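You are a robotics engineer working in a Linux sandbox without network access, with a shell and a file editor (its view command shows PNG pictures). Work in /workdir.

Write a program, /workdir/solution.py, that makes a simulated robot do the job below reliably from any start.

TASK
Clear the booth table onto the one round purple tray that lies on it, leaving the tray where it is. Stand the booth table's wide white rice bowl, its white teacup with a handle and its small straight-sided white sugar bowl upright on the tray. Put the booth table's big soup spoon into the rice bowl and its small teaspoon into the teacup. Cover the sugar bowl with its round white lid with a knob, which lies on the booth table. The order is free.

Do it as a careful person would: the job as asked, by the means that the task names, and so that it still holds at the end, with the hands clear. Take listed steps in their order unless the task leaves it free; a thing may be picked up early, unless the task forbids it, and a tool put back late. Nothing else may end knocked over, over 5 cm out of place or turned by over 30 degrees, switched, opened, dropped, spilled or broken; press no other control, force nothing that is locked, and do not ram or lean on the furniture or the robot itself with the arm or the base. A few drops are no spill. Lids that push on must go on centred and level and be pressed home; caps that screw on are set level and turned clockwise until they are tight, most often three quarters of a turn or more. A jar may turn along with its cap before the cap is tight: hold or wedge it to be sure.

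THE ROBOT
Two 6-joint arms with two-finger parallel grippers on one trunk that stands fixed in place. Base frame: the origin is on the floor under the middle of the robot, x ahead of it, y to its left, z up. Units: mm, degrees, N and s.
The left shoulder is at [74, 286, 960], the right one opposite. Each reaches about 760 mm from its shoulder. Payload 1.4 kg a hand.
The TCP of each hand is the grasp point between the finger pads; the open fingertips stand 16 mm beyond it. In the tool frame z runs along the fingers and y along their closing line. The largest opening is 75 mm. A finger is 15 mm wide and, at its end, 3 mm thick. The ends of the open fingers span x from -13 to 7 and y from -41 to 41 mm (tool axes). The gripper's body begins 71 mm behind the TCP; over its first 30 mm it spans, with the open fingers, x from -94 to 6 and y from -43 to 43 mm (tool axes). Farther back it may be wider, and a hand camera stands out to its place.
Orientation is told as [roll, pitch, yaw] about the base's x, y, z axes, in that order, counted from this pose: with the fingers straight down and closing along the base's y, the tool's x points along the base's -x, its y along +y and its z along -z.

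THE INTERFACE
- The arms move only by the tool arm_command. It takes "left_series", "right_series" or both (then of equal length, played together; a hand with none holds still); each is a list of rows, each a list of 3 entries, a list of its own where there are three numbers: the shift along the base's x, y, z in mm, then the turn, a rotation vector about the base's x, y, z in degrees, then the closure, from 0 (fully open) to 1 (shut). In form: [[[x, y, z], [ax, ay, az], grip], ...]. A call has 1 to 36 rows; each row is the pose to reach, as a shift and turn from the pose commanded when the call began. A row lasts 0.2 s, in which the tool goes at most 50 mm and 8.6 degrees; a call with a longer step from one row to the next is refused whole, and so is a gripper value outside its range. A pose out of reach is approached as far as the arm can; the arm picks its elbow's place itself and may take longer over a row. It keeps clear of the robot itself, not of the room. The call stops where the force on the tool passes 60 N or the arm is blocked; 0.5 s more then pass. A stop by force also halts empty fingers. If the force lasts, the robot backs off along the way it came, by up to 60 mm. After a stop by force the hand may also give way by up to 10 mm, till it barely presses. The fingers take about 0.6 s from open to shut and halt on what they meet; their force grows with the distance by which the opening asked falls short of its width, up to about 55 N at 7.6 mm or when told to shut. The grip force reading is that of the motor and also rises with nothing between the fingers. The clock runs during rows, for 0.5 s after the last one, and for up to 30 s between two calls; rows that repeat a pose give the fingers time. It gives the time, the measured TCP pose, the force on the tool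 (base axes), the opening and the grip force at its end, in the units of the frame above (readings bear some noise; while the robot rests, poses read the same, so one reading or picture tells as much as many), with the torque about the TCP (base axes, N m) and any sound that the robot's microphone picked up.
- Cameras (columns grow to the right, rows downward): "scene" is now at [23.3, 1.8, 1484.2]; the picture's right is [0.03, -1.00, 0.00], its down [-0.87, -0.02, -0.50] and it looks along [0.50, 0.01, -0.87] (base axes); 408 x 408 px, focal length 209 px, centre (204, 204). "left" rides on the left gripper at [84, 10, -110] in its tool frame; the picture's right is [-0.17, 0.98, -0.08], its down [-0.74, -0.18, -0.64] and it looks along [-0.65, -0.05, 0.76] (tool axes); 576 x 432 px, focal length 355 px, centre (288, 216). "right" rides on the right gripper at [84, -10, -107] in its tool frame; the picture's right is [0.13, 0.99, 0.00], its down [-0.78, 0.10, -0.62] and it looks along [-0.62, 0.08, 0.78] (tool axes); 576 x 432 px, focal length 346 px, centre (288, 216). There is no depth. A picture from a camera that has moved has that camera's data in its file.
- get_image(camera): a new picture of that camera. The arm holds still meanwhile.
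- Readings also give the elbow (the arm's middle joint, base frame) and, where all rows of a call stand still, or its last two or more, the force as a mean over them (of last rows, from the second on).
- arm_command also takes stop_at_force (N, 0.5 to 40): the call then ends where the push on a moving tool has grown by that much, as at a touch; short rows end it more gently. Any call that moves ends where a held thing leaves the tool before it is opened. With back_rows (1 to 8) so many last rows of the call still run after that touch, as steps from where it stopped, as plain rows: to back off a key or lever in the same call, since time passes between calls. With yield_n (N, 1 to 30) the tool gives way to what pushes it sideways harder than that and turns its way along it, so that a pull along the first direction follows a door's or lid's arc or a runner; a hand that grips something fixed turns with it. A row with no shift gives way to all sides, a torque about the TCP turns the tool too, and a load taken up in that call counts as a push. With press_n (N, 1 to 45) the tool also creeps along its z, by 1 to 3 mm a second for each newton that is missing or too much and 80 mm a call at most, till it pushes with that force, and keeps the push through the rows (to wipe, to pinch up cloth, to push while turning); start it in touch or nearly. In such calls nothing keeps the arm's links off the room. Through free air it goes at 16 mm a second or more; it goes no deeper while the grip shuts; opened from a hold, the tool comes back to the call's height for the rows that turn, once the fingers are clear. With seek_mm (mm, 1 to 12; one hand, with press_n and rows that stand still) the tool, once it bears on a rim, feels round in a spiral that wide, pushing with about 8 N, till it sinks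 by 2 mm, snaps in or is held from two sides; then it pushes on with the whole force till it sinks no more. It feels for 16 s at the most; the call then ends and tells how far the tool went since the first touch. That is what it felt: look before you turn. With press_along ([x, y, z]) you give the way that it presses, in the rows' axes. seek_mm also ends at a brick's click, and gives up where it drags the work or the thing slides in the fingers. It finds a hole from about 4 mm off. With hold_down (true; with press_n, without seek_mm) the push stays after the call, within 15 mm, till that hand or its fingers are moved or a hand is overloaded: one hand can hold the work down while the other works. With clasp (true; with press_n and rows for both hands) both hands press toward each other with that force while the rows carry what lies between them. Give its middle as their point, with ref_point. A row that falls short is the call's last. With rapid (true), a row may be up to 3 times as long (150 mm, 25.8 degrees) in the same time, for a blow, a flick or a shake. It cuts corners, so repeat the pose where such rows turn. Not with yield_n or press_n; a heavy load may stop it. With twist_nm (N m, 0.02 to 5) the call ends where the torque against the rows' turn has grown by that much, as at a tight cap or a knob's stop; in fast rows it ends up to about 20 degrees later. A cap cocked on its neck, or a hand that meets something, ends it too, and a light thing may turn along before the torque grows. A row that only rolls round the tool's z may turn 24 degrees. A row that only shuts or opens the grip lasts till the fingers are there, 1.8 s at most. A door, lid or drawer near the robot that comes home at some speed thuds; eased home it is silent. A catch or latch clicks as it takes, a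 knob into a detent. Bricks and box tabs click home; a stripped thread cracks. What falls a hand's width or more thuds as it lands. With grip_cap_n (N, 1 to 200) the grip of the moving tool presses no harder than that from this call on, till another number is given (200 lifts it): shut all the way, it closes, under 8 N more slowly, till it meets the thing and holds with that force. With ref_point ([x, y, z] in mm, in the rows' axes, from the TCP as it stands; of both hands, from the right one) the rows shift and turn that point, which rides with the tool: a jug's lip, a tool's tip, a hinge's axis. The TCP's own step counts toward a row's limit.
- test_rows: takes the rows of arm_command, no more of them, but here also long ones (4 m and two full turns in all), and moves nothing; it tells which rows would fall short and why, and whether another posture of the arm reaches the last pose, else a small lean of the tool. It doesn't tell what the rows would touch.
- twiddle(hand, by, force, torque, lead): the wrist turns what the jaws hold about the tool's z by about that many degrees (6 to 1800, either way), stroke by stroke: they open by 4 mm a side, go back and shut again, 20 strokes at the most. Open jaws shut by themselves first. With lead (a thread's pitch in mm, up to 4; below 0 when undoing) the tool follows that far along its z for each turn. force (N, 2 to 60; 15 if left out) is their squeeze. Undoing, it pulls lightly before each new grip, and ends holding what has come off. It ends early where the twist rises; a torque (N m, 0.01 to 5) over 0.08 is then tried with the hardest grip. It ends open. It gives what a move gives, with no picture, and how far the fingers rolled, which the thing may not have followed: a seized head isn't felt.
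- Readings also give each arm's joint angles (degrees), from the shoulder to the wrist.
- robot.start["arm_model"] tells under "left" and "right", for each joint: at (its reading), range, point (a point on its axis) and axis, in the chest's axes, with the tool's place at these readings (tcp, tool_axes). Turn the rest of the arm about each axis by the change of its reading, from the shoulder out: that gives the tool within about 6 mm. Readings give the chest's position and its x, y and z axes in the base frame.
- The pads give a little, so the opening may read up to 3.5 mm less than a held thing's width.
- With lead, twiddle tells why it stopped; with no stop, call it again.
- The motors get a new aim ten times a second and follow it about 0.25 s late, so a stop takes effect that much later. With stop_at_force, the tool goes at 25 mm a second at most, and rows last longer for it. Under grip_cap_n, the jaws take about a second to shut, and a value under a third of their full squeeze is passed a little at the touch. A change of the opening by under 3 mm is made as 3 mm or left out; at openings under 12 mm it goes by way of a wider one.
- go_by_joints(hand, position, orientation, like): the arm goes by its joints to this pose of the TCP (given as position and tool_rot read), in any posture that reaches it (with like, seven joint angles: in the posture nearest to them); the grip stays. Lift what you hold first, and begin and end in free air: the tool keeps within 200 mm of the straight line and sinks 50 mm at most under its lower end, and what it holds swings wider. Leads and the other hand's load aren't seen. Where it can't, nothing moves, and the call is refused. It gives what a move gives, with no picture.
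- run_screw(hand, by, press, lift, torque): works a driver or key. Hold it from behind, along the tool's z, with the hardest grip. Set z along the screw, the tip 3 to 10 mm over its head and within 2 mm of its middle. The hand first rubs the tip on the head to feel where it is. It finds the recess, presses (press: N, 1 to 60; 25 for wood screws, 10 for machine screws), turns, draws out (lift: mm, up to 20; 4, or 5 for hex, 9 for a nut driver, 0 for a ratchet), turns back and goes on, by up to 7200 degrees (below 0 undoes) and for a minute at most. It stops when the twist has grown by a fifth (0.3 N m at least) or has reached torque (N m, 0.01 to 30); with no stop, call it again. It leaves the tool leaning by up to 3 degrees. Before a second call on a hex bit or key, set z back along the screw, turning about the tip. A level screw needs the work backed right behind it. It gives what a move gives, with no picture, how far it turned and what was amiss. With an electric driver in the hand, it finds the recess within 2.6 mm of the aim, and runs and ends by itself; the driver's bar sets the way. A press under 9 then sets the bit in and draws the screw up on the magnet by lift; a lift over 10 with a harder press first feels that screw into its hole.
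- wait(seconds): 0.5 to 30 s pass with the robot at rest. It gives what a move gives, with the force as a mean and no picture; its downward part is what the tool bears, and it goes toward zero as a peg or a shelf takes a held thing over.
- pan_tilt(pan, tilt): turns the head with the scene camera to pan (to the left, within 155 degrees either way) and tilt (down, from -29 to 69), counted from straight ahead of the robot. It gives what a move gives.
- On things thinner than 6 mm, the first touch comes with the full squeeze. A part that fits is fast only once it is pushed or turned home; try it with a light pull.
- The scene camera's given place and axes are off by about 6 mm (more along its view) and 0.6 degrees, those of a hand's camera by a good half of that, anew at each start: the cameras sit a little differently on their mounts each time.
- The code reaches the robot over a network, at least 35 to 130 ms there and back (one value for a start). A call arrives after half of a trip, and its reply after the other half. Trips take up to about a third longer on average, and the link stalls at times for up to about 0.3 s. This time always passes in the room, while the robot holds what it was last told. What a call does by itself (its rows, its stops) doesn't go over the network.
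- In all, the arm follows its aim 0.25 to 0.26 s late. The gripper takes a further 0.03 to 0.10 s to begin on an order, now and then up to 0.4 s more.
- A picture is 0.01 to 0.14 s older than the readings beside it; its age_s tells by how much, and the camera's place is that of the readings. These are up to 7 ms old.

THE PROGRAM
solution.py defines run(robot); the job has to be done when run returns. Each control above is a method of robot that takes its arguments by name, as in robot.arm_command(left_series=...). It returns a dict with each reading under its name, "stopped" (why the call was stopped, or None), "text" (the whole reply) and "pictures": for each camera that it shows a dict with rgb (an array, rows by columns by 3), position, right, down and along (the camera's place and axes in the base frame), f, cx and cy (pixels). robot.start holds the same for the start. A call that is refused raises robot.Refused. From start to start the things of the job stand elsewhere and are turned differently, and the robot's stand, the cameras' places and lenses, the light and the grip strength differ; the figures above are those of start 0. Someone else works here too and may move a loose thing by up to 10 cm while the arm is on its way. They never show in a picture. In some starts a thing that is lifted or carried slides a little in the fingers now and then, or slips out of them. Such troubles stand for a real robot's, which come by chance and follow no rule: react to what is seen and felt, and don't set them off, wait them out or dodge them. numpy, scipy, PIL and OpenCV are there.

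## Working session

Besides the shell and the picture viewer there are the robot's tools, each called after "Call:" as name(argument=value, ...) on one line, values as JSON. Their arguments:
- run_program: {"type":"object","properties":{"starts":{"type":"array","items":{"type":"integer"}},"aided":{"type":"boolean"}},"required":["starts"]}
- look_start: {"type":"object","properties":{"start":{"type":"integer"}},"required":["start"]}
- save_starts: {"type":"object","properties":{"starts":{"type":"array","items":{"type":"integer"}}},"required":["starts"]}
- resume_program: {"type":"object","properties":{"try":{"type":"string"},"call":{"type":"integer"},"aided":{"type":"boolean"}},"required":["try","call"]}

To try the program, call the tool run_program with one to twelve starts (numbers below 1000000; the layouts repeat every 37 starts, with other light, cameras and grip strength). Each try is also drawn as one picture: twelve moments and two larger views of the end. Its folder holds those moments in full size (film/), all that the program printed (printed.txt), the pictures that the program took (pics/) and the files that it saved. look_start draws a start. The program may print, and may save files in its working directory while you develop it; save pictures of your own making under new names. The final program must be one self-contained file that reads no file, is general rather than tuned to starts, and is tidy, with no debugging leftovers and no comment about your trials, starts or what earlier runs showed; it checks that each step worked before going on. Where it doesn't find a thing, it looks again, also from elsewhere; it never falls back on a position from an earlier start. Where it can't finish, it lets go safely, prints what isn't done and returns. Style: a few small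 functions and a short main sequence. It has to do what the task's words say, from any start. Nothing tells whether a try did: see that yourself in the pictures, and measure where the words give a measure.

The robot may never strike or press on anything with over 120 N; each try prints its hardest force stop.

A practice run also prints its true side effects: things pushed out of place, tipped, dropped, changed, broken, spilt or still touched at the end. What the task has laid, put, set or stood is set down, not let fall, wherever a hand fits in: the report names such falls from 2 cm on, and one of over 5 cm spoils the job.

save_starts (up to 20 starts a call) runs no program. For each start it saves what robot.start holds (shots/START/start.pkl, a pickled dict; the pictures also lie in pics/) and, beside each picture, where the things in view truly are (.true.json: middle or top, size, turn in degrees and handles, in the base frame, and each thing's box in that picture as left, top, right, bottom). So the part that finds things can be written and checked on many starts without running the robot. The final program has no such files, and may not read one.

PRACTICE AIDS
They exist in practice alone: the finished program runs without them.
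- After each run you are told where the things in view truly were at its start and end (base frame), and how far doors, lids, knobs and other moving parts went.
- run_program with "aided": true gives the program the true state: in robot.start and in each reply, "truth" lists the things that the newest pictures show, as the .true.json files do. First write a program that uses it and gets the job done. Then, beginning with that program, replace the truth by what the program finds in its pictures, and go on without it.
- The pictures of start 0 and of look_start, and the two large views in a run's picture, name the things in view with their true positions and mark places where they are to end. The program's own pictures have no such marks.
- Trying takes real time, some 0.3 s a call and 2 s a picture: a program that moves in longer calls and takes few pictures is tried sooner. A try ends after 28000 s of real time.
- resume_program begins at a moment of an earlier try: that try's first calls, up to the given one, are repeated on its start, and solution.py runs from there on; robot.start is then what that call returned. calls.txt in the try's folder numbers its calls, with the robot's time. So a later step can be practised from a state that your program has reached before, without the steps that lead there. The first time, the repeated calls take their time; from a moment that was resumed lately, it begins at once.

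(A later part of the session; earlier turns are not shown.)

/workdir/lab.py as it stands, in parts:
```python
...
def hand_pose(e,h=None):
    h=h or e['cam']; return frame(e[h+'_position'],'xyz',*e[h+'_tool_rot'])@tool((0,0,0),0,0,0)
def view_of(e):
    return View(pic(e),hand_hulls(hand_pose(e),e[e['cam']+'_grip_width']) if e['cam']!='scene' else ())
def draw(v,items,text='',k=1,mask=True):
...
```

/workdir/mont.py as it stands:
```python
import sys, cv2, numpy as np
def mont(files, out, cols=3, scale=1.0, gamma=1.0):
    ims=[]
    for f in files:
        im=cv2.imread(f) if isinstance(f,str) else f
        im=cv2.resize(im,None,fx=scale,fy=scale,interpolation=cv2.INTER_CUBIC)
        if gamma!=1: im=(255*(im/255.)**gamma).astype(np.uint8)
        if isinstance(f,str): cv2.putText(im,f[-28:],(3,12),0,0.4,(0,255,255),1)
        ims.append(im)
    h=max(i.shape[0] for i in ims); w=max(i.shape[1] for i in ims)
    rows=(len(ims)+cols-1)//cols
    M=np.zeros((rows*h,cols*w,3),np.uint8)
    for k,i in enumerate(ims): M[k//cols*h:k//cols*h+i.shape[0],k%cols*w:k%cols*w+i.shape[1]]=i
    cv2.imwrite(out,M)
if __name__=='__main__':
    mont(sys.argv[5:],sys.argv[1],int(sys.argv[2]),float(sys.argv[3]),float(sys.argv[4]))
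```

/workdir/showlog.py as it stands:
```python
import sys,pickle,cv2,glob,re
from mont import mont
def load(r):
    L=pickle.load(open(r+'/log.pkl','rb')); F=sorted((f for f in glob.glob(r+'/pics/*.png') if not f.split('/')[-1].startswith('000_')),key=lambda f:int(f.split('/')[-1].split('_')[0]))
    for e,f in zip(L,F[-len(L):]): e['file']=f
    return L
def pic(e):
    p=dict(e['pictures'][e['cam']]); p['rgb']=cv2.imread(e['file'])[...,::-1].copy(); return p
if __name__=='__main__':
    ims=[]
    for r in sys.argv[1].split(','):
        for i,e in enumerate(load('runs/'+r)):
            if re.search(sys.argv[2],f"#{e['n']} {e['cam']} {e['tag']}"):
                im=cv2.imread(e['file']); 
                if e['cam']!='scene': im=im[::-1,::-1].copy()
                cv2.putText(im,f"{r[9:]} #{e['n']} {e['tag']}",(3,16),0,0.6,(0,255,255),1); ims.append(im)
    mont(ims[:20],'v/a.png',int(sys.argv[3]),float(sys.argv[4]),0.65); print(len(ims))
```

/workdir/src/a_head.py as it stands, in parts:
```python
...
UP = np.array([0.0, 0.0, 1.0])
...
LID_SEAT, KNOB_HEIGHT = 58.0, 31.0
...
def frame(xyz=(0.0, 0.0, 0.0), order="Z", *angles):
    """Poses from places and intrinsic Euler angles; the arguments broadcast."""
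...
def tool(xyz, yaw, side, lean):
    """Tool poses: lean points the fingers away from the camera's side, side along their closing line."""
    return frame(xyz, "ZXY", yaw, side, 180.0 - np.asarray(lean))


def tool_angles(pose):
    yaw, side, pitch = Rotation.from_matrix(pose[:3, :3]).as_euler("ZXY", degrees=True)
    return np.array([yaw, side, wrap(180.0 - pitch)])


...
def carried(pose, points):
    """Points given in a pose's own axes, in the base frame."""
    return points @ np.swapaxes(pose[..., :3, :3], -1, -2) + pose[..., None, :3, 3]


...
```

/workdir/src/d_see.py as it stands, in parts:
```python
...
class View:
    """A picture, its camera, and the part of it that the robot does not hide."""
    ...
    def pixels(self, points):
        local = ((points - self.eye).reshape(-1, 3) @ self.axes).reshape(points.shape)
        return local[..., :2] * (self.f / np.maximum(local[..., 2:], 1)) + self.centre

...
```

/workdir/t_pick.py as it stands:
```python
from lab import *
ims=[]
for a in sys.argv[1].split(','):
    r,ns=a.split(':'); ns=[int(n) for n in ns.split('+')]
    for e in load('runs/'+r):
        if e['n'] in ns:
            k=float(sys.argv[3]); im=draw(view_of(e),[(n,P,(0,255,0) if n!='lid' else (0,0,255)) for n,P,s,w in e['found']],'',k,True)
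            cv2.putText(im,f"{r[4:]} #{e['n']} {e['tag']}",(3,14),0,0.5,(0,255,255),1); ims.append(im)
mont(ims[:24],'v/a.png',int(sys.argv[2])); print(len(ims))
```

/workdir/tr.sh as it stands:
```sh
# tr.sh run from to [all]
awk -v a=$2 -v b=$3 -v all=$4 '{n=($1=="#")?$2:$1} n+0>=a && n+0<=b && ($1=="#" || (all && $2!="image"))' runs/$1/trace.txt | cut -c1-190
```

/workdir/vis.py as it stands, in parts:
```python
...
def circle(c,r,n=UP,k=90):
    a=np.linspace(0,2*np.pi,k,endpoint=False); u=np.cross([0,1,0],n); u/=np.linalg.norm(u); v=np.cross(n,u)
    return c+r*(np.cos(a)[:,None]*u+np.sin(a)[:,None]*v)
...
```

View /workdir/v/a.png

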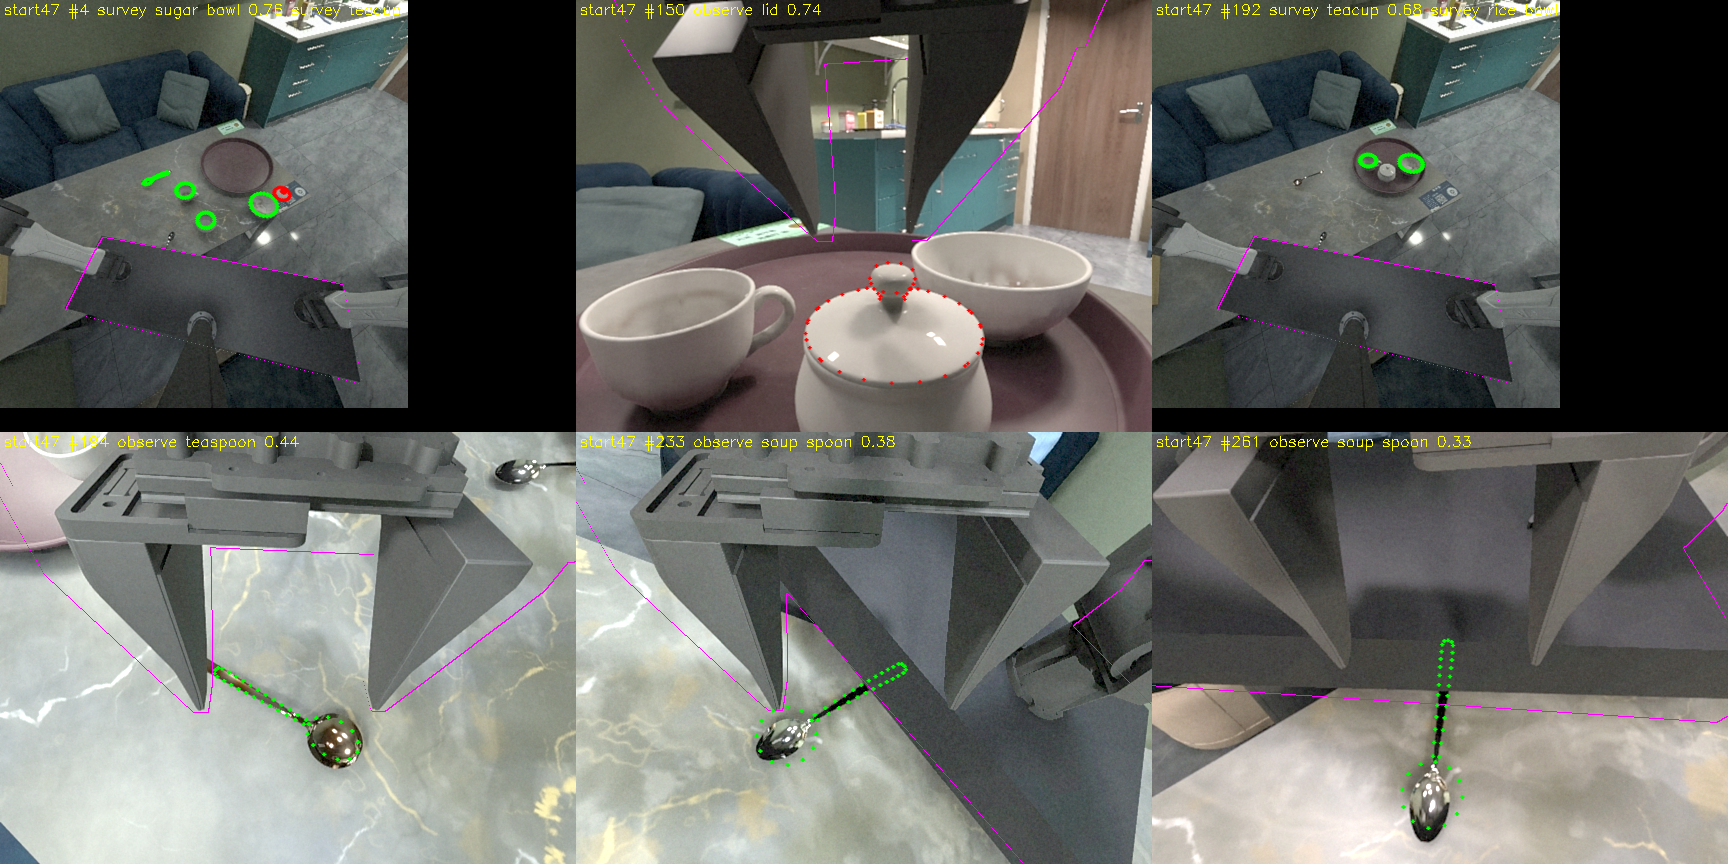

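```bash
cd /workdir && cat t_seq.py; python3 t_seq.py 020_start47 147 153; bash tr.sh 020_start38 90 145 1 | grep -v survey
```

```text
from lab import *
np.set_printoptions(precision=2,floatmode='fixed',sign=' ')
E=pickle.load(open('runs/'+sys.argv[1]+'/eases.pkl','rb'))
for n,h,l,p0,a0,t,a1,p1 in E:
    if int(sys.argv[2])<=n<=int(sys.argv[3]):
        J=joints_of(h,np.array([p0,a0,t,a1,p1]))
        print(n,l[:5],'want',J[2]-J[0],'moved',J[4]-J[0],'aim-pose',J[3]-J[4],'err',np.round(place(p1)-place(t),1))
149  want [ -4.43  12.60 -14.23  -0.10   1.76   4.99] moved [ -4.18  12.47 -14.01  -0.89   1.56   4.68] aim-pose [-0.46  0.84 -0.66  0.52  0.49  0.53] err [ 1.10  3.30  1.40]
151  want [-0.93 -0.15  7.60 -7.08  0.54  0.95] moved [-0.73 -1.59  7.68 -7.94  0.39  1.10] aim-pose [-0.41  0.55  0.25  0.41  0.44  0.07] err [  3.70   4.20  15.30]
# 91    head error [ 3.8  1.7 25.1]
92 200.7 r 25 [ 442.5  326.8 -127.2] [574.0, -343.9, 946.0] [-10.9, 28.9, 99.1] F [8.6, 2.7, 0.8] w 74.8 0.1 
#   93 observe lid 0.76 [ 593.5 -377.7  787.9] yaw 0 tilt [-4.  -4.7] ([582.0, -373.0, 773.0], 39.0, 0, [755.0, 791.0])
# 93 MOVE lid right 0.7  [15.  0. 35.] [15.  0. 35.]
94 204.9 r 14 [-28.3 143.4  16.3] [546.3, -202.4, 963.3] [-10.3, -18.9, 18.5] F [11.4, 3.2, 2.8] w 74.8 0.0 
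#   95 observe sugar bowl 0.77 [ 626.  -179.9  799.3] yaw -0 tilt [ 0.5 -3. ] ([623.0, -173.0, 791.0], -45.0, 0, [759.0, 824.0])
96 207.6 r 7 [ -37.4 -199.2  -28.6] [510.7, -400.0, 936.7] [-10.1, -9.4, 16.6] F [2.1, 0.0, 0.0] w 74.8 0.1 
#   97 observe lid 0.75 [ 580.5 -388.7  781.4] yaw 0 tilt [-1.9 -1.4] ([582.0, -373.0, 773.0], 39.0, 0, [755.0, 791.0])
98 210.1 r 6 [ 10.8  -3.4 -83. ] [520.3, -403.6, 853.2] [-0.1, -34.1, 15.3] F [8.2, -2.1, -0.6] w 35.9 0.1 
#   99 observe lid 0.72 [ 576.1 -386.2  776.8] yaw 0 tilt [-0.4 -0.5] ([582.0, -373.0, 773.0], 39.0, 0, [755.0, 791.0])
100 212.5 r 6 [ 53.5  17.5 -38.5] [572.0, -386.5, 822.4] [0.2, -35.1, 14.9] F [-8.1, 1.2, 0.3] w 35.9 0.0 
#   101 observe lid 0.74 [ 578.9 -378.3  775. ] yaw -0 tilt [-0.8  0.4] ([582.0, -373.0, 773.0], 39.0, 0, [755.0, 791.0])
102 215.2 r 7 [ -1.9   9.1 -35.9] [588.1, -381.2, 809.5] [-1.6, -38.4, 16.0] F [0.1, -0.3, 6.2] w 35.9 0.1 
103 216.5 r 3 [0. 0. 0.] [588.2, -380.5, 809.2] [-1.4, -38.5, 16.1] F [-2.9, 0.2, 5.9] w 0.0 42.4 
#   103 gripped 0.0 lid 0.00 [ 594.3 -379.1  794.2] yaw 0 tilt [-0.1 -3.7] ([601.0, -386.0, 773.0], 40.0, 0, [755.0, 791.0])
# 103 Trouble: the fingers missed the lid
104 218.3 r 6 [16.7 -2.7 26.2] [589.7, -380.6, 811.0] [-1.4, -39.0, 16.0] F [1.0, -0.3, 0.2] w 0.0 41.7 
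105 220.0 r 3 [0. 0. 0.] [589.9, -380.6, 811.2] [-1.4, -39.0, 16.0] F [-0.4, 0.2, 0.1] w 15.9 0.0 
106 222.0 r 7 [ 5.1 -1.1 42.2] [589.3, -381.3, 839.6] [-1.3, -38.6, 15.8] F [-2.9, 0.5, -2.8] w 15.9 0.0 
107 225.8 r 16 [-461.  -290.5  228.6] [134.3, -673.9, 1071.9] [0.3, -29.4, -78.5] F [0.6, -0.7, -2.5] w 15.9 0.1 
# 109    head error [ 1.6 -0.5 25.4]
110 235.1 r 26 [ 440.9  324.5 -126.8] [573.4, -350.3, 948.0] [-11.0, 29.1, 99.1] F [11.2, 1.4, 1.7] w 75.1 0.1 
#   111 observe lid 0.78 [ 613.  -392.4  794.4] yaw -0 tilt [-0.7  1.3] ([602.0, -386.0, 773.0], 40.0, 0, [755.0, 791.0])
# 111 MOVE lid right 0.6  [-45.   0.  30.] [15.  0. 30.]
112 239.1 r 14 [-34.8 139.1  22.4] [537.4, -208.8, 970.8] [-10.3, -18.9, 18.8] F [8.8, 2.0, 2.8] w 75.1 0.1 
#   113 observe sugar bowl 0.76 [ 626.  -181.1  799.1] yaw -0 tilt [ 0.1 -2.8] ([623.0, -173.0, 791.0], -45.0, 0, [759.0, 824.0])
114 242.4 r 10 [ -17.3 -168.5  -44.3] [523.5, -376.5, 924.4] [9.5, -9.3, -46.5] F [9.5, -1.3, 1.6] w 75.1 0.1 
#   115 observe lid 0.77 [ 595.9 -393.1  779.3] yaw 0 tilt [-1.5 -0.5] ([602.0, -386.0, 773.0], 40.0, 0, [755.0, 791.0])
116 244.7 r 5 [ 32.   26.9 -70.6] [554.0, -350.0, 866.0] [0.8, -29.9, -45.3] F [1.3, -0.7, 2.3] w 35.9 0.1 
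#   117 observe lid 0.73 [ 596.9 -385.1  779.4] yaw 0 tilt [-1.1 -2.4] ([602.0, -386.0, 773.0], 40.0, 0, [755.0, 791.0])
118 247.1 r 6 [ 41.4 -32.5 -39.4] [596.3, -380.2, 825.6] [0.3, -30.5, -45.3] F [-6.7, 0.2, 0.0] w 35.9 0.0 
#   119 observe lid 0.66 [ 596.7 -385.3  777.3] yaw 0 tilt [-0.8 -2.5] ([602.0, -386.0, 773.0], 40.0, 0, [755.0, 791.0])
120 249.5 r 6 [ -4.9   0.2 -36.3] [594.6, -382.7, 793.4] [0.2, -30.1, -44.9] F [1.1, 0.4, 1.8] w 35.9 0.0 
121 250.8 r 3 [0. 0. 0.] [595.0, -382.5, 793.6] [0.3, -30.2, -45.0] F [-1.6, 0.0, 1.4] w 18.6 55.1 
#   121 gripped 18.6 lid 0.00 [ 598.7 -386.1  777.8] yaw 0 tilt [ 0.  -0.3] ([601.0, -388.0, 773.0], 39.0, 0, [755.0, 791.0])
122 253.5 r 8 [10.3 -1.1 45.3] [597.2, -381.8, 821.1] [0.6, -30.6, -45.1] F [0.5, -1.2, -0.7] w 0.0 42.6 ['stopped in row 8 (right hand): the held thing left the tool; the commanded pose is 
# 123    stayed [0.  0.2 0.1]
# 123 Trouble: the right arm stopped: stopped in row 8 (right hand): the held thing left the tool; the commanded pose is now the measured one
124 255.4 r 3 [0.  0.2 0.1] [597.2, -381.1, 821.0] [0.6, -30.6, -45.0] F [-2.5, 0.4, 0.3] w 0.0 42.2 
125 256.7 r 3 [0. 0. 0.] [597.0, -381.4, 821.0] [0.6, -30.6, -45.1] F [-1.0, -0.1, -0.7] w 15.9 0.0 
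126 258.7 r 7 [ 2.4 -0.2 40. ] [597.7, -382.1, 851.2] [0.6, -30.6, -45.1] F [-1.3, 0.3, -1.7] w 15.9 0.1 
127 262.5 r 16 [-467.3 -290.2  218.8] [134.9, -673.4, 1074.3] [0.1, -29.2, -79.2] F [0.6, -3.2, -0.9] w 15.9 0.1 
# 129    head error [-0.5 -1.  25.1]
130 271.6 r 26 [ 467.2  322.3 -126.3] [596.3, -352.4, 946.0] [-10.6, 28.9, 99.3] F [8.7, 1.9, 0.8] w 74.8 0.1 
#   131 observe lid 0.75 [ 609.  -393.6  788.9] yaw 0 tilt [-5.2 -1.3] ([598.0, -389.0, 773.0], 36.0, 0, [755.0, 791.0])
# 131 MOVE lid right 0.6  [45.2  0.  30. ] [15.  0. 30.]
132 275.8 r 15 [-61.9 112.4  15.4] [538.3, -238.4, 963.7] [0.2, -19.3, 15.3] F [12.1, 1.5, 4.1] w 74.8 0.1 
#   133 observe sugar bowl 0.80 [ 624.9 -181.7  796.1] yaw -0 tilt [ 0.1 -1.9] ([623.0, -173.0, 791.0], -45.0, 0, [759.0, 824.0])
134 278.9 r 9 [  23.5 -174.1  -25.9] [560.7, -406.3, 939.0] [-19.3, 0.0, 59.9] F [3.9, -0.5, 0.4] w 74.8 0.1 
#   135 observe lid 0.73 [ 600.8 -405.3  783. ] yaw 0 tilt [-1.2 -3.9] ([598.0, -389.0, 773.0], 36.0, 0, [755.0, 791.0])
136 281.5 r 7 [ -3.7 -36.4 -78.8] [557.5, -447.6, 870.1] [-1.0, -29.8, 46.1] F [-12.1, 5.6, -1.4] w 35.9 0.0 
#   137 observe lid 0.68 [ 594.3 -406.2  772.8] yaw 0 tilt [-1.3  0.3] ([598.0, -389.0, 773.0], 36.0, 0, [755.0, 791.0])
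138 283.9 r 6 [ 35.3  39.  -49.8] [590.4, -408.4, 818.3] [-0.1, -30.3, 45.4] F [-13.8, 3.8, -1.3] w 35.9 0.0 
#   139 observe lid 0.70 [ 594.  -399.4  774.5] yaw 0 tilt [-1.4  0.2] ([598.0, -389.0, 773.0], 36.0, 0, [755.0, 791.0])
140 286.4 r 6 [ -4.4   8.  -32.3] [590.0, -402.7, 789.0] [-0.2, -30.0, 45.2] F [2.7, -2.0, 0.1] w 35.9 0.0 
141 287.9 r 3 [0. 0. 0.] [590.8, -402.0, 789.9] [-0.2, -29.9, 45.3] F [-5.8, 0.9, 0.8] w 0.0 42.3 
#   141 gripped 0.0 lid 0.00 [ 594.4 -398.4  774.1] yaw 0 tilt [-0.2 -0.1] ([643.0, -347.0, 773.0], 74.0, 0, [755.0, 791.0])
# 141 Trouble: the fingers missed the lid
142 289.2 r 3 [ 2.5 -1.2  7.6] [590.9, -402.2, 788.1] [-0.3, -30.0, 45.3] F [-6.3, 1.6, 0.2] w 0.0 42.7 
143 290.6 r 3 [0. 0. 0.] [590.7, -402.3, 788.2] [-0.2, -30.0, 45.3] F [1.1, -0.3, -0.3] w 15.9 0.0 
144 292.5 r 7 [ 2.9 -0.8 38.3] [591.3, -402.8, 816.4] [-0.2, -30.0, 45.2] F [0.5, -0.7, -2.7] w 15.9 0.0 
145 296.7 r 18 [-461.3 -269.3  251.8] [136.1, -672.3, 1075.8] [0.2, -29.3, -78.6] F [2.2, -5.9, 3.6] w 15.9 0.0 
```

```bash
cd /workdir && cat lab.py; cat t_held.py | head -30; cat > t_knob.py <<'E'
from lab import *
for r in sorted(glob.glob('runs/01[78]_*')+glob.glob('runs/02*')):
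    try: L=load(r)
    except Exception: continue
    for e in L:
        for n,P,s,w in e['found']:
            if w=='held' and n=='lid':
                h=e['cam']; T=frame(e[h+'_position'],'xyz',*e[h+'_tool_rot'])@tool((0,0,0),0,0,0)
                k=carried(np.linalg.inv(T)@P,KNOB_HEIGHT*UP[None])[0]
                print(r[5:],e['n'],h[0],'%.2f'%s,k.round(1),'lean %.0f'%tool_angles(T)[2],e[h+'_grip_width'])
E
python3 t_knob.py; python3 t_pick.py 020_start38:101+119+139+158+160+162 3 1; bash tr.sh 020_start38 146 180 | grep -v survey
```

```text
import os
os.environ['OMP_NUM_THREADS']=os.environ['OPENBLAS_NUM_THREADS']='1'
import sys,time,glob,re
exec(''.join(open('src/%s.py'%f).read() for f in ('a_head','b_plan','c_arm','d_see','dev')))
from showlog import load,pic
from mont import mont
def hand_pose(e,h=None):
    h=h or e['cam']; return frame(e[h+'_position'],'xyz',*e[h+'_tool_rot'])@tool((0,0,0),0,0,0)
def view_of(e):
    return View(pic(e),hand_hulls(hand_pose(e),e[e['cam']+'_grip_width']) if e['cam']!='scene' else ())
def draw(v,items,text='',k=1,mask=True):
    im=(255*np.clip((v.rgb[...,::-1]-4)/np.percentile(v.rgb,99.5),0,1)**0.65).astype(np.uint8).copy()
    if mask: im[(cv2.dilate(v.shown,np.ones((2,2)))>v.shown)]=(255,0,255)
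    im=cv2.resize(im,None,fx=k,fy=k,interpolation=cv2.INTER_CUBIC)
    for n,P,col in items:
        o=outline_in(v,n,P,1,0) if isinstance(n,str) else n; p=carried(P,o[:,:3]); t=o[:,3:6]@P[:3,:3].T; p=p+o[:,6:7]*unit(np.cross(p-v.eye,t))
        for a,b in (v.pixels(p)+0.5)*k-0.5:
            if abs(a)<5000 and abs(b)<5000: cv2.circle(im,(int(round(a*16)),int(round(b*16))),20,col,-1,cv2.LINE_AA,4)
    if v.light.shape[0]!=v.light.shape[1]: im=im[::-1,::-1].copy()
    cv2.putText(im,text,(3,18),0,0.65,(0,255,255),2); return im
def tilt(P): return np.degrees(np.arccos(min(P[2,2],1)))
RUNS=sorted(glob.glob('runs/008_*'),key=lambda r:int(r.split('start')[1]))
def zoom(v,items,text,k=3,half=(110,100)):
    im=draw(v,items,'',k,False); c=v.pixels(np.mean([top_of(n,P) for n,P,_ in items],0)[None])[0]
    c=(np.array(v.light.shape[::-1])-c)*k; im=cv2.copyMakeBorder(im,600,600,600,600,0); x,y=(c+600).astype(int)
    im=im[y-half[1]*k:y+half[1]*k,x-half[0]*k:x+half[0]*k].copy(); cv2.putText(im,text,(3,18),0,0.65,(0,255,255),2); return im
from lab import *
ims=[]
for r in sorted(glob.glob('runs/'+sys.argv[1])):
    tr=open(r+'/trace.txt').read()
    for e in load(r):
        for n,P,s,w in e['found']:
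            if w=='observe' and n in SPOONS:
                v=view_of(e); t=e['T'][n]; near=true_pose(n,t,750); near=shifted(near,(8,-9,-10))
                t0=time.time(); sc,Q=find(v,n,near,60)
                print(r,e['n'],n,'%.2f'%sc,place(Q)-place(near),wrap(heading(Q[:3,0])-t['yaw']),'%.1fs'%(time.time()-t0))
                ims.append(draw(v,[(n,Q,(0,255,0))],f"{e['n']} {sc:.2f}"))
mont(ims,'v/a.png',2)
017_start0 115 r 0.59 [-1.9 -0.9  9.7] lean 49 18.6
017_start0 120 r 0.60 [-1.3 -0.5  8.5] lean 56 18.6
017_start2 105 r 0.66 [-5.5  1.4  6.7] lean 39 19.1
017_start2 110 r 0.62 [-5.2  0.8  6.7] lean 41 19.1
017_start3 90 r 0.58 [-1.7 -1.2  5.8] lean 45 18.3
017_start3 95 r 0.57 [-1.7 -1.9  5.6] lean 47 18.3
017_start9 93 l 0.55 [ 2.7 -0.4  6.7] lean 54 18.5
017_start9 98 l 0.52 [ 3.  -0.1  4.8] lean 57 18.2
017_start9 100 l 0.49 [ 2.9 -0.1  6.4] lean 55 18.2
017_start9 127 l 0.50 [ 2.9 -1.1  8.1] lean 54 18.5
017_start9 132 l 0.49 [ 4.  -0.5  7.4] lean 59 18.5
018_start3 118 r 0.52 [ 2.6 -2.1 -1.3] lean 50 18.3
018_start3 121 r 0.57 [ 2.4 -1.7 -1.1] lean 57 18.2
018_start3 159 l 0.60 [4.4 1.  3.7] lean 49 18.2
018_start3 164 l 0.58 [3.9 1.4 4.6] lean 49 18.2
018_start38 142 r 0.69 [-6.9 -4.9  6.1] lean 30 17.8
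018_start38 146 r 0.70 [-7.  -4.6  6.2] lean 33 17.8
018_start47 97 r 0.61 [-2.9  3.8  3.5] lean 30 18.8
018_start47 102 r 0.69 [-3.1  3.5  3.3] lean 32 18.8
018_start9 104 l 0.49 [-3.2  0.2  5. ] lean 55 18.5
018_start9 108 l 0.45 [-1.7 -0.6  1.2] lean 56 18.5
018_start9 146 l 0.66 [-5.7 -0.5  7.1] lean 30 18.5
018_start9 148 l 0.67 [-5.8 -0.9  6.9] lean 28 18.5
020_start3 102 r 0.45 [ 2.2 -2.1 -1. ] lean 48 18.3
020_start3 104 r 0.58 [ 2.5 -1.6 -0.9] lean 57 18.3
020_start38 162 r 0.44 [-0.  -3.9  2.3] lean 44 18.1
020_start38 165 r 0.54 [-3.3 -4.6 11.3] lean 50 18.1
020_start47 118 r 0.65 [-4.4  3.4  4.4] lean 34 18.8
020_start47 120 r 0.63 [-5.5  4.1  6.5] lean 41 18.8
020_start47 171 r 0.60 [-2.6  3.9  4.2] lean 38 18.8
020_start47 175 r 0.58 [-2.7  2.7  3.2] lean 42 18.8
020_start9 98 l 0.53 [1.1 0.1 5.3] lean 54 18.2
020_start9 100 l 0.49 [ 1.5 -0.1  5.9] lean 44 18.2
020_start9 102 l 0.52 [ 1.2 -0.4  6. ] lean 54 18.2
4
# 147    head error [-1.6 -1.9 25.4]
#   149 observe lid 0.78 [ 654.8 -355.   791.7] yaw 0 tilt [-1.2 -4. ] ([643.0, -347.0, 773.0], 74.0, 0, [755.0, 791.0])
# 149 MOVE lid right 2.5  [45.2  0.  45. ] [45.  0. 45.]
#   151 observe sugar bowl 0.80 [ 629.3 -185.   797.4] yaw -0 tilt [ 0.6 -1.8] ([623.0, -173.0, 791.0], -45.0, 0, [759.0, 824.0])
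#   153 observe lid 0.75 [ 647.3 -364.6  782.4] yaw 0 tilt [-0.3 -1.1] ([643.0, -347.0, 773.0], 74.0, 0, [755.0, 791.0])
#   155 observe lid 0.73 [ 639.5 -362.1  770.8] yaw 0 tilt [-0.8  1.1] ([643.0, -347.0, 773.0], 74.0, 0, [755.0, 791.0])
#   157 observe lid 0.76 [ 639.9 -355.2  772. ] yaw 0 tilt [-0.7  0.7] ([643.0, -347.0, 773.0], 74.0, 0, [755.0, 791.0])
#   159 gripped 18.4 lid 0.00 [ 642.1 -355.4  775.2] yaw 0 tilt [ 0.5 -0.5] ([650.0, -350.0, 773.0], 76.0, 0, [755.0, 791.0])
#   162 held lid 0.44 [ 583.7 -232.7  888.4] yaw -0 tilt [-0.3  5.7] ([591.0, -223.0, 884.0], 76.0, 3, [863.0, 904.0])
#   162 observe sugar bowl 0.62 [ 624.3 -178.   793.3] yaw -0 tilt [ 1.9 -1.1] ([623.0, -173.0, 791.0], -45.0, 0, [759.0, 824.0])
#   165 held lid 0.54 [ 629.4 -175.4  855.8] yaw 0 tilt [-1.3 -2.4] ([630.0, -172.0, 854.0], 76.0, 4, [832.0, 875.0])
#   165 observe sugar bowl 0.69 [ 621.4 -175.7  793.9] yaw -0 tilt [ 1.2 -0.6] ([623.0, -173.0, 791.0], -45.0, 0, [759.0, 824.0])
# 166    lid at [ 0.1 -0.3 11.9] true [ 0.   2.8 13. ] 3 ([623.0, -173.0, 791.0], -45.0, 0, [759.0, 824.0])
# 167    lid at [ 1.9 -0.8  4.2] true [2.1 2.1 7. ] 4 ([623.0, -173.0, 791.0], -45.0, 0, [759.0, 824.0])
# 168    lid at [ 2.4 -0.9  3.7] true [2.8 1.4 7. ] 5 ([623.0, -173.0, 791.0], -45.0, 0, [759.0, 824.0])
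# 169    lid at [ 5.2 -3.2  3.4] true [ 5.7 -0.   6. ] 5 ([623.0, -173.0, 791.0], -45.0, 0, [759.0, 824.0])
# 170    lid at [ 7.7 -0.5  3.3] true [ 6.4 -0.7  6. ] 5 ([623.0, -173.0, 791.0], -45.0, 0, [759.0, 824.0])
# 171    lid at [5.7 0.5 4.8] true [4.9 0.7 7. ] 5 ([623.0, -173.0, 791.0], -45.0, 0, [759.0, 824.0])
# 172    lid at [ 1.2 -0.7  4.4] true [0.7 0.7 6. ] 5 ([623.0, -172.0, 791.0], -44.0, 0, [759.0, 824.0])
# 173    lid at [-2.9 -1.4 -0.1] true [-2.8  0.   3. ] 4 ([622.0, -172.0, 791.0], -44.0, 0, [759.0, 824.0])
# 174    lid at [ 0.3 -3.  -0.3] true [-1.4 -1.4  2. ] 4 ([623.0, -172.0, 791.0], -44.0, 0, [759.0, 824.0])
# 175    lid at [ 4.  -1.6 -0.5] true [-0.  -1.4  2. ] 4 ([625.0, -172.0, 791.0], -45.0, 0, [759.0, 824.0])
#   179 seated lid 0.67 [ 624.2 -175.9  836.8] yaw -0 tilt [-0.6  1.6] ([626.0, -172.0, 835.0], 75.0, 0, [817.0, 853.0])
# 179    lid gape 1.2 score 0.67 [ 2.6  0.2 -0.6] [ 1.  0. 44.]
```

View /workdir/v/a.png

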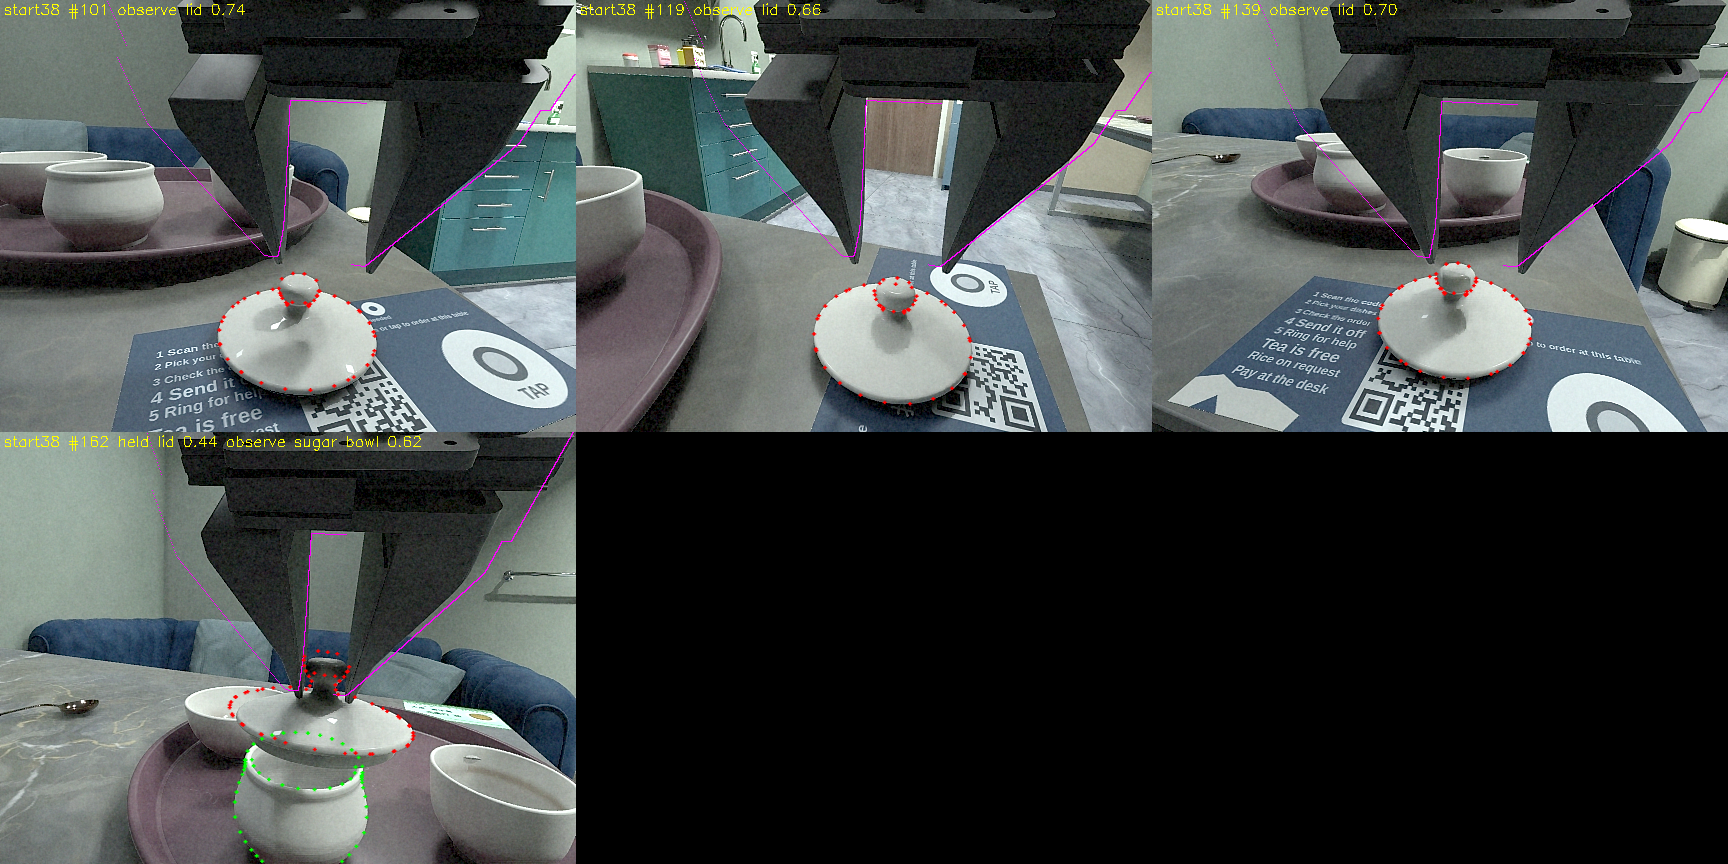

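```bash
cd /workdir && ls runs | tr '\n' ' '; ls shots | tr '\n' ' '; cat showlog.py | head -20; cat > t_f0.py <<'E'
from lab import *
import pickle
ims=[]
for s in (0,1,2,3):
    d=pickle.load(open(f'shots/{s}/start.pkl','rb'))
    for h in ('left','right'):
        v=View(d['pictures'][h]); im=draw(v,[],f'{s} {h}',1,False); ims.append(im)
mont(ims[:6],'v/a.png',3)
E
python3 t_f0.py
```

```text
002_start1 004_start0 005_start0 006_start0 007_start0 007_start5 008_start1 008_start10 008_start13 008_start15 008_start2 008_start20 008_start26 008_start3 008_start4 008_start6 008_start7 008_start9 009_start0 009_start2 009_start41 010_start0 010_start2 010_start41 011_start0 011_start2 011_start41 012_start0 012_start1 013_start0 013_start1 013_start2 013_start3 014_start0 014_start2 014_start3 015_start0 015_start2 015_start3 016_start0 016_start2 017_start0 017_start2 017_start3 017_start9 018_start3 018_start38 018_start47 018_start9 019_start0 020_start3 020_start38 020_start47 020_start9 0 1 10 11 12 13 14 15 16 17 18 19 2 20 21 22 23 24 25 26 3 37 4 46 5 52 6 7 74 8 83 89 9 import sys,pickle,cv2,glob,re
from mont import mont
def load(r):
    L=pickle.load(open(r+'/log.pkl','rb')); F=sorted((f for f in glob.glob(r+'/pics/*.png') if not f.split('/')[-1].startswith('000_')),key=lambda f:int(f.split('/')[-1].split('_')[0]))
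    for e,f in zip(L,F[-len(L):]): e['file']=f
    return L
def pic(e):
    p=dict(e['pictures'][e['cam']]); p['rgb']=cv2.imread(e['file'])[...,::-1].copy(); return p
if __name__=='__main__':
    ims=[]
    for r in sys.argv[1].split(','):
        for i,e in enumerate(load('runs/'+r)):
            if re.search(sys.argv[2],f"#{e['n']} {e['cam']} {e['tag']}"):
                im=cv2.imread(e['file']); 
                if e['cam']!='scene': im=im[::-1,::-1].copy()
                cv2.putText(im,f"{r[9:]} #{e['n']} {e['tag']}",(3,16),0,0.6,(0,255,255),1); ims.append(im)
    mont(ims[:20],'v/a.png',int(sys.argv[3]),float(sys.argv[4]),0.65); print(len(ims))
```

View /workdir/v/a.png

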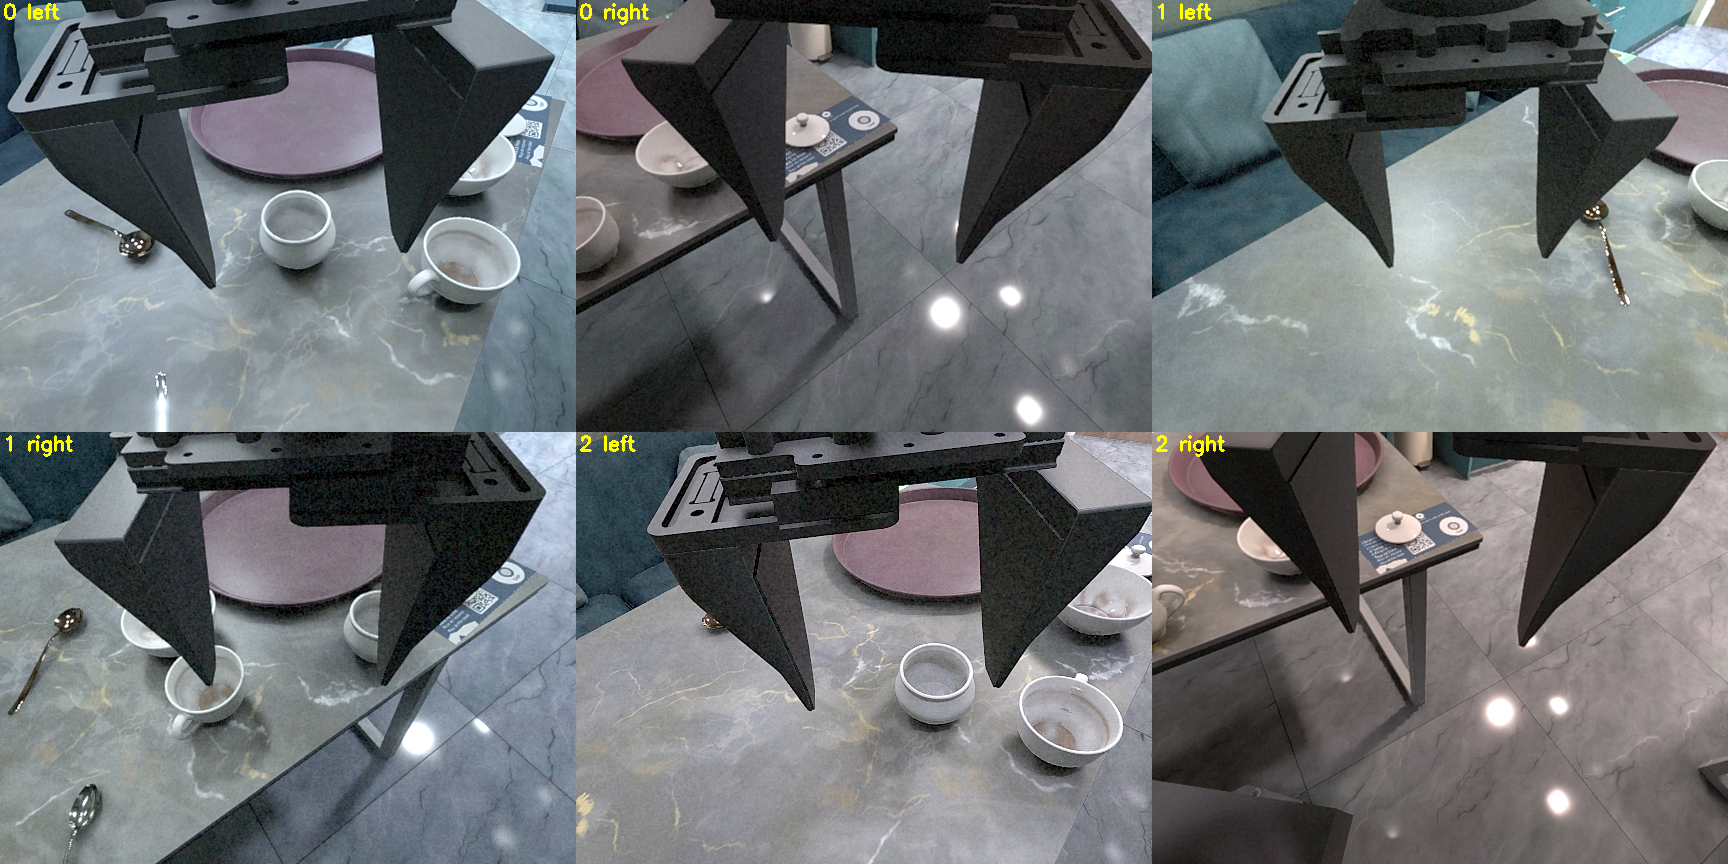

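```bash
cd /workdir && cat > t_f1.py <<'E'
from lab import *
ims=[]
for r in ('020_start3','020_start47','020_start38'):
    L=load('runs/'+r)
    for h in ('left','right'):
        E=[e for e in L if e['cam']==h and e[h+'_grip_width']>74]
        if not E: continue
        rgb=np.mean([np.log(pic(e)['rgb']+4.0) for e in E],0); rgb=np.exp(rgb)
        e=E[0]; v=view_of(e); T=hand_pose(e)
        for s in (1,-1):
            c=v.pixels(carried(T,np.array([(-3,s*39,8.)])))[0].astype(int); k=4
            crop=rgb[c[1]-30:c[1]+70,c[0]-50:c[0]+50]
            im=(255*np.clip(crop/np.percentile(crop,99),0,1)**0.6).astype(np.uint8)[...,::-1]
            im=cv2.resize(im,None,fx=k,fy=k,interpolation=cv2.INTER_CUBIC)
            for p,col in (((7,37.5,16),(0,0,255)),((7,40.5,16),(0,0,255)),((-13,37.5,16),(255,0,0)),((-3,37.5,5),(0,255,0))):
                a,b=(v.pixels(carried(T,np.array([p])*(1,s,1)))[0]-(c[0]-50,c[1]-30)+0.5)*k
                cv2.circle(im,(int(a),int(b)),3,col,-1)
            im=im[::-1,::-1].copy(); cv2.putText(im,f'{r[9:]} {h} {s} n={len(E)}',(3,18),0,0.6,(0,255,255),1); ims.append(im)
mont(ims,'v/a.png',4)
E
python3 t_f1.py
```

```text
(no output)
```

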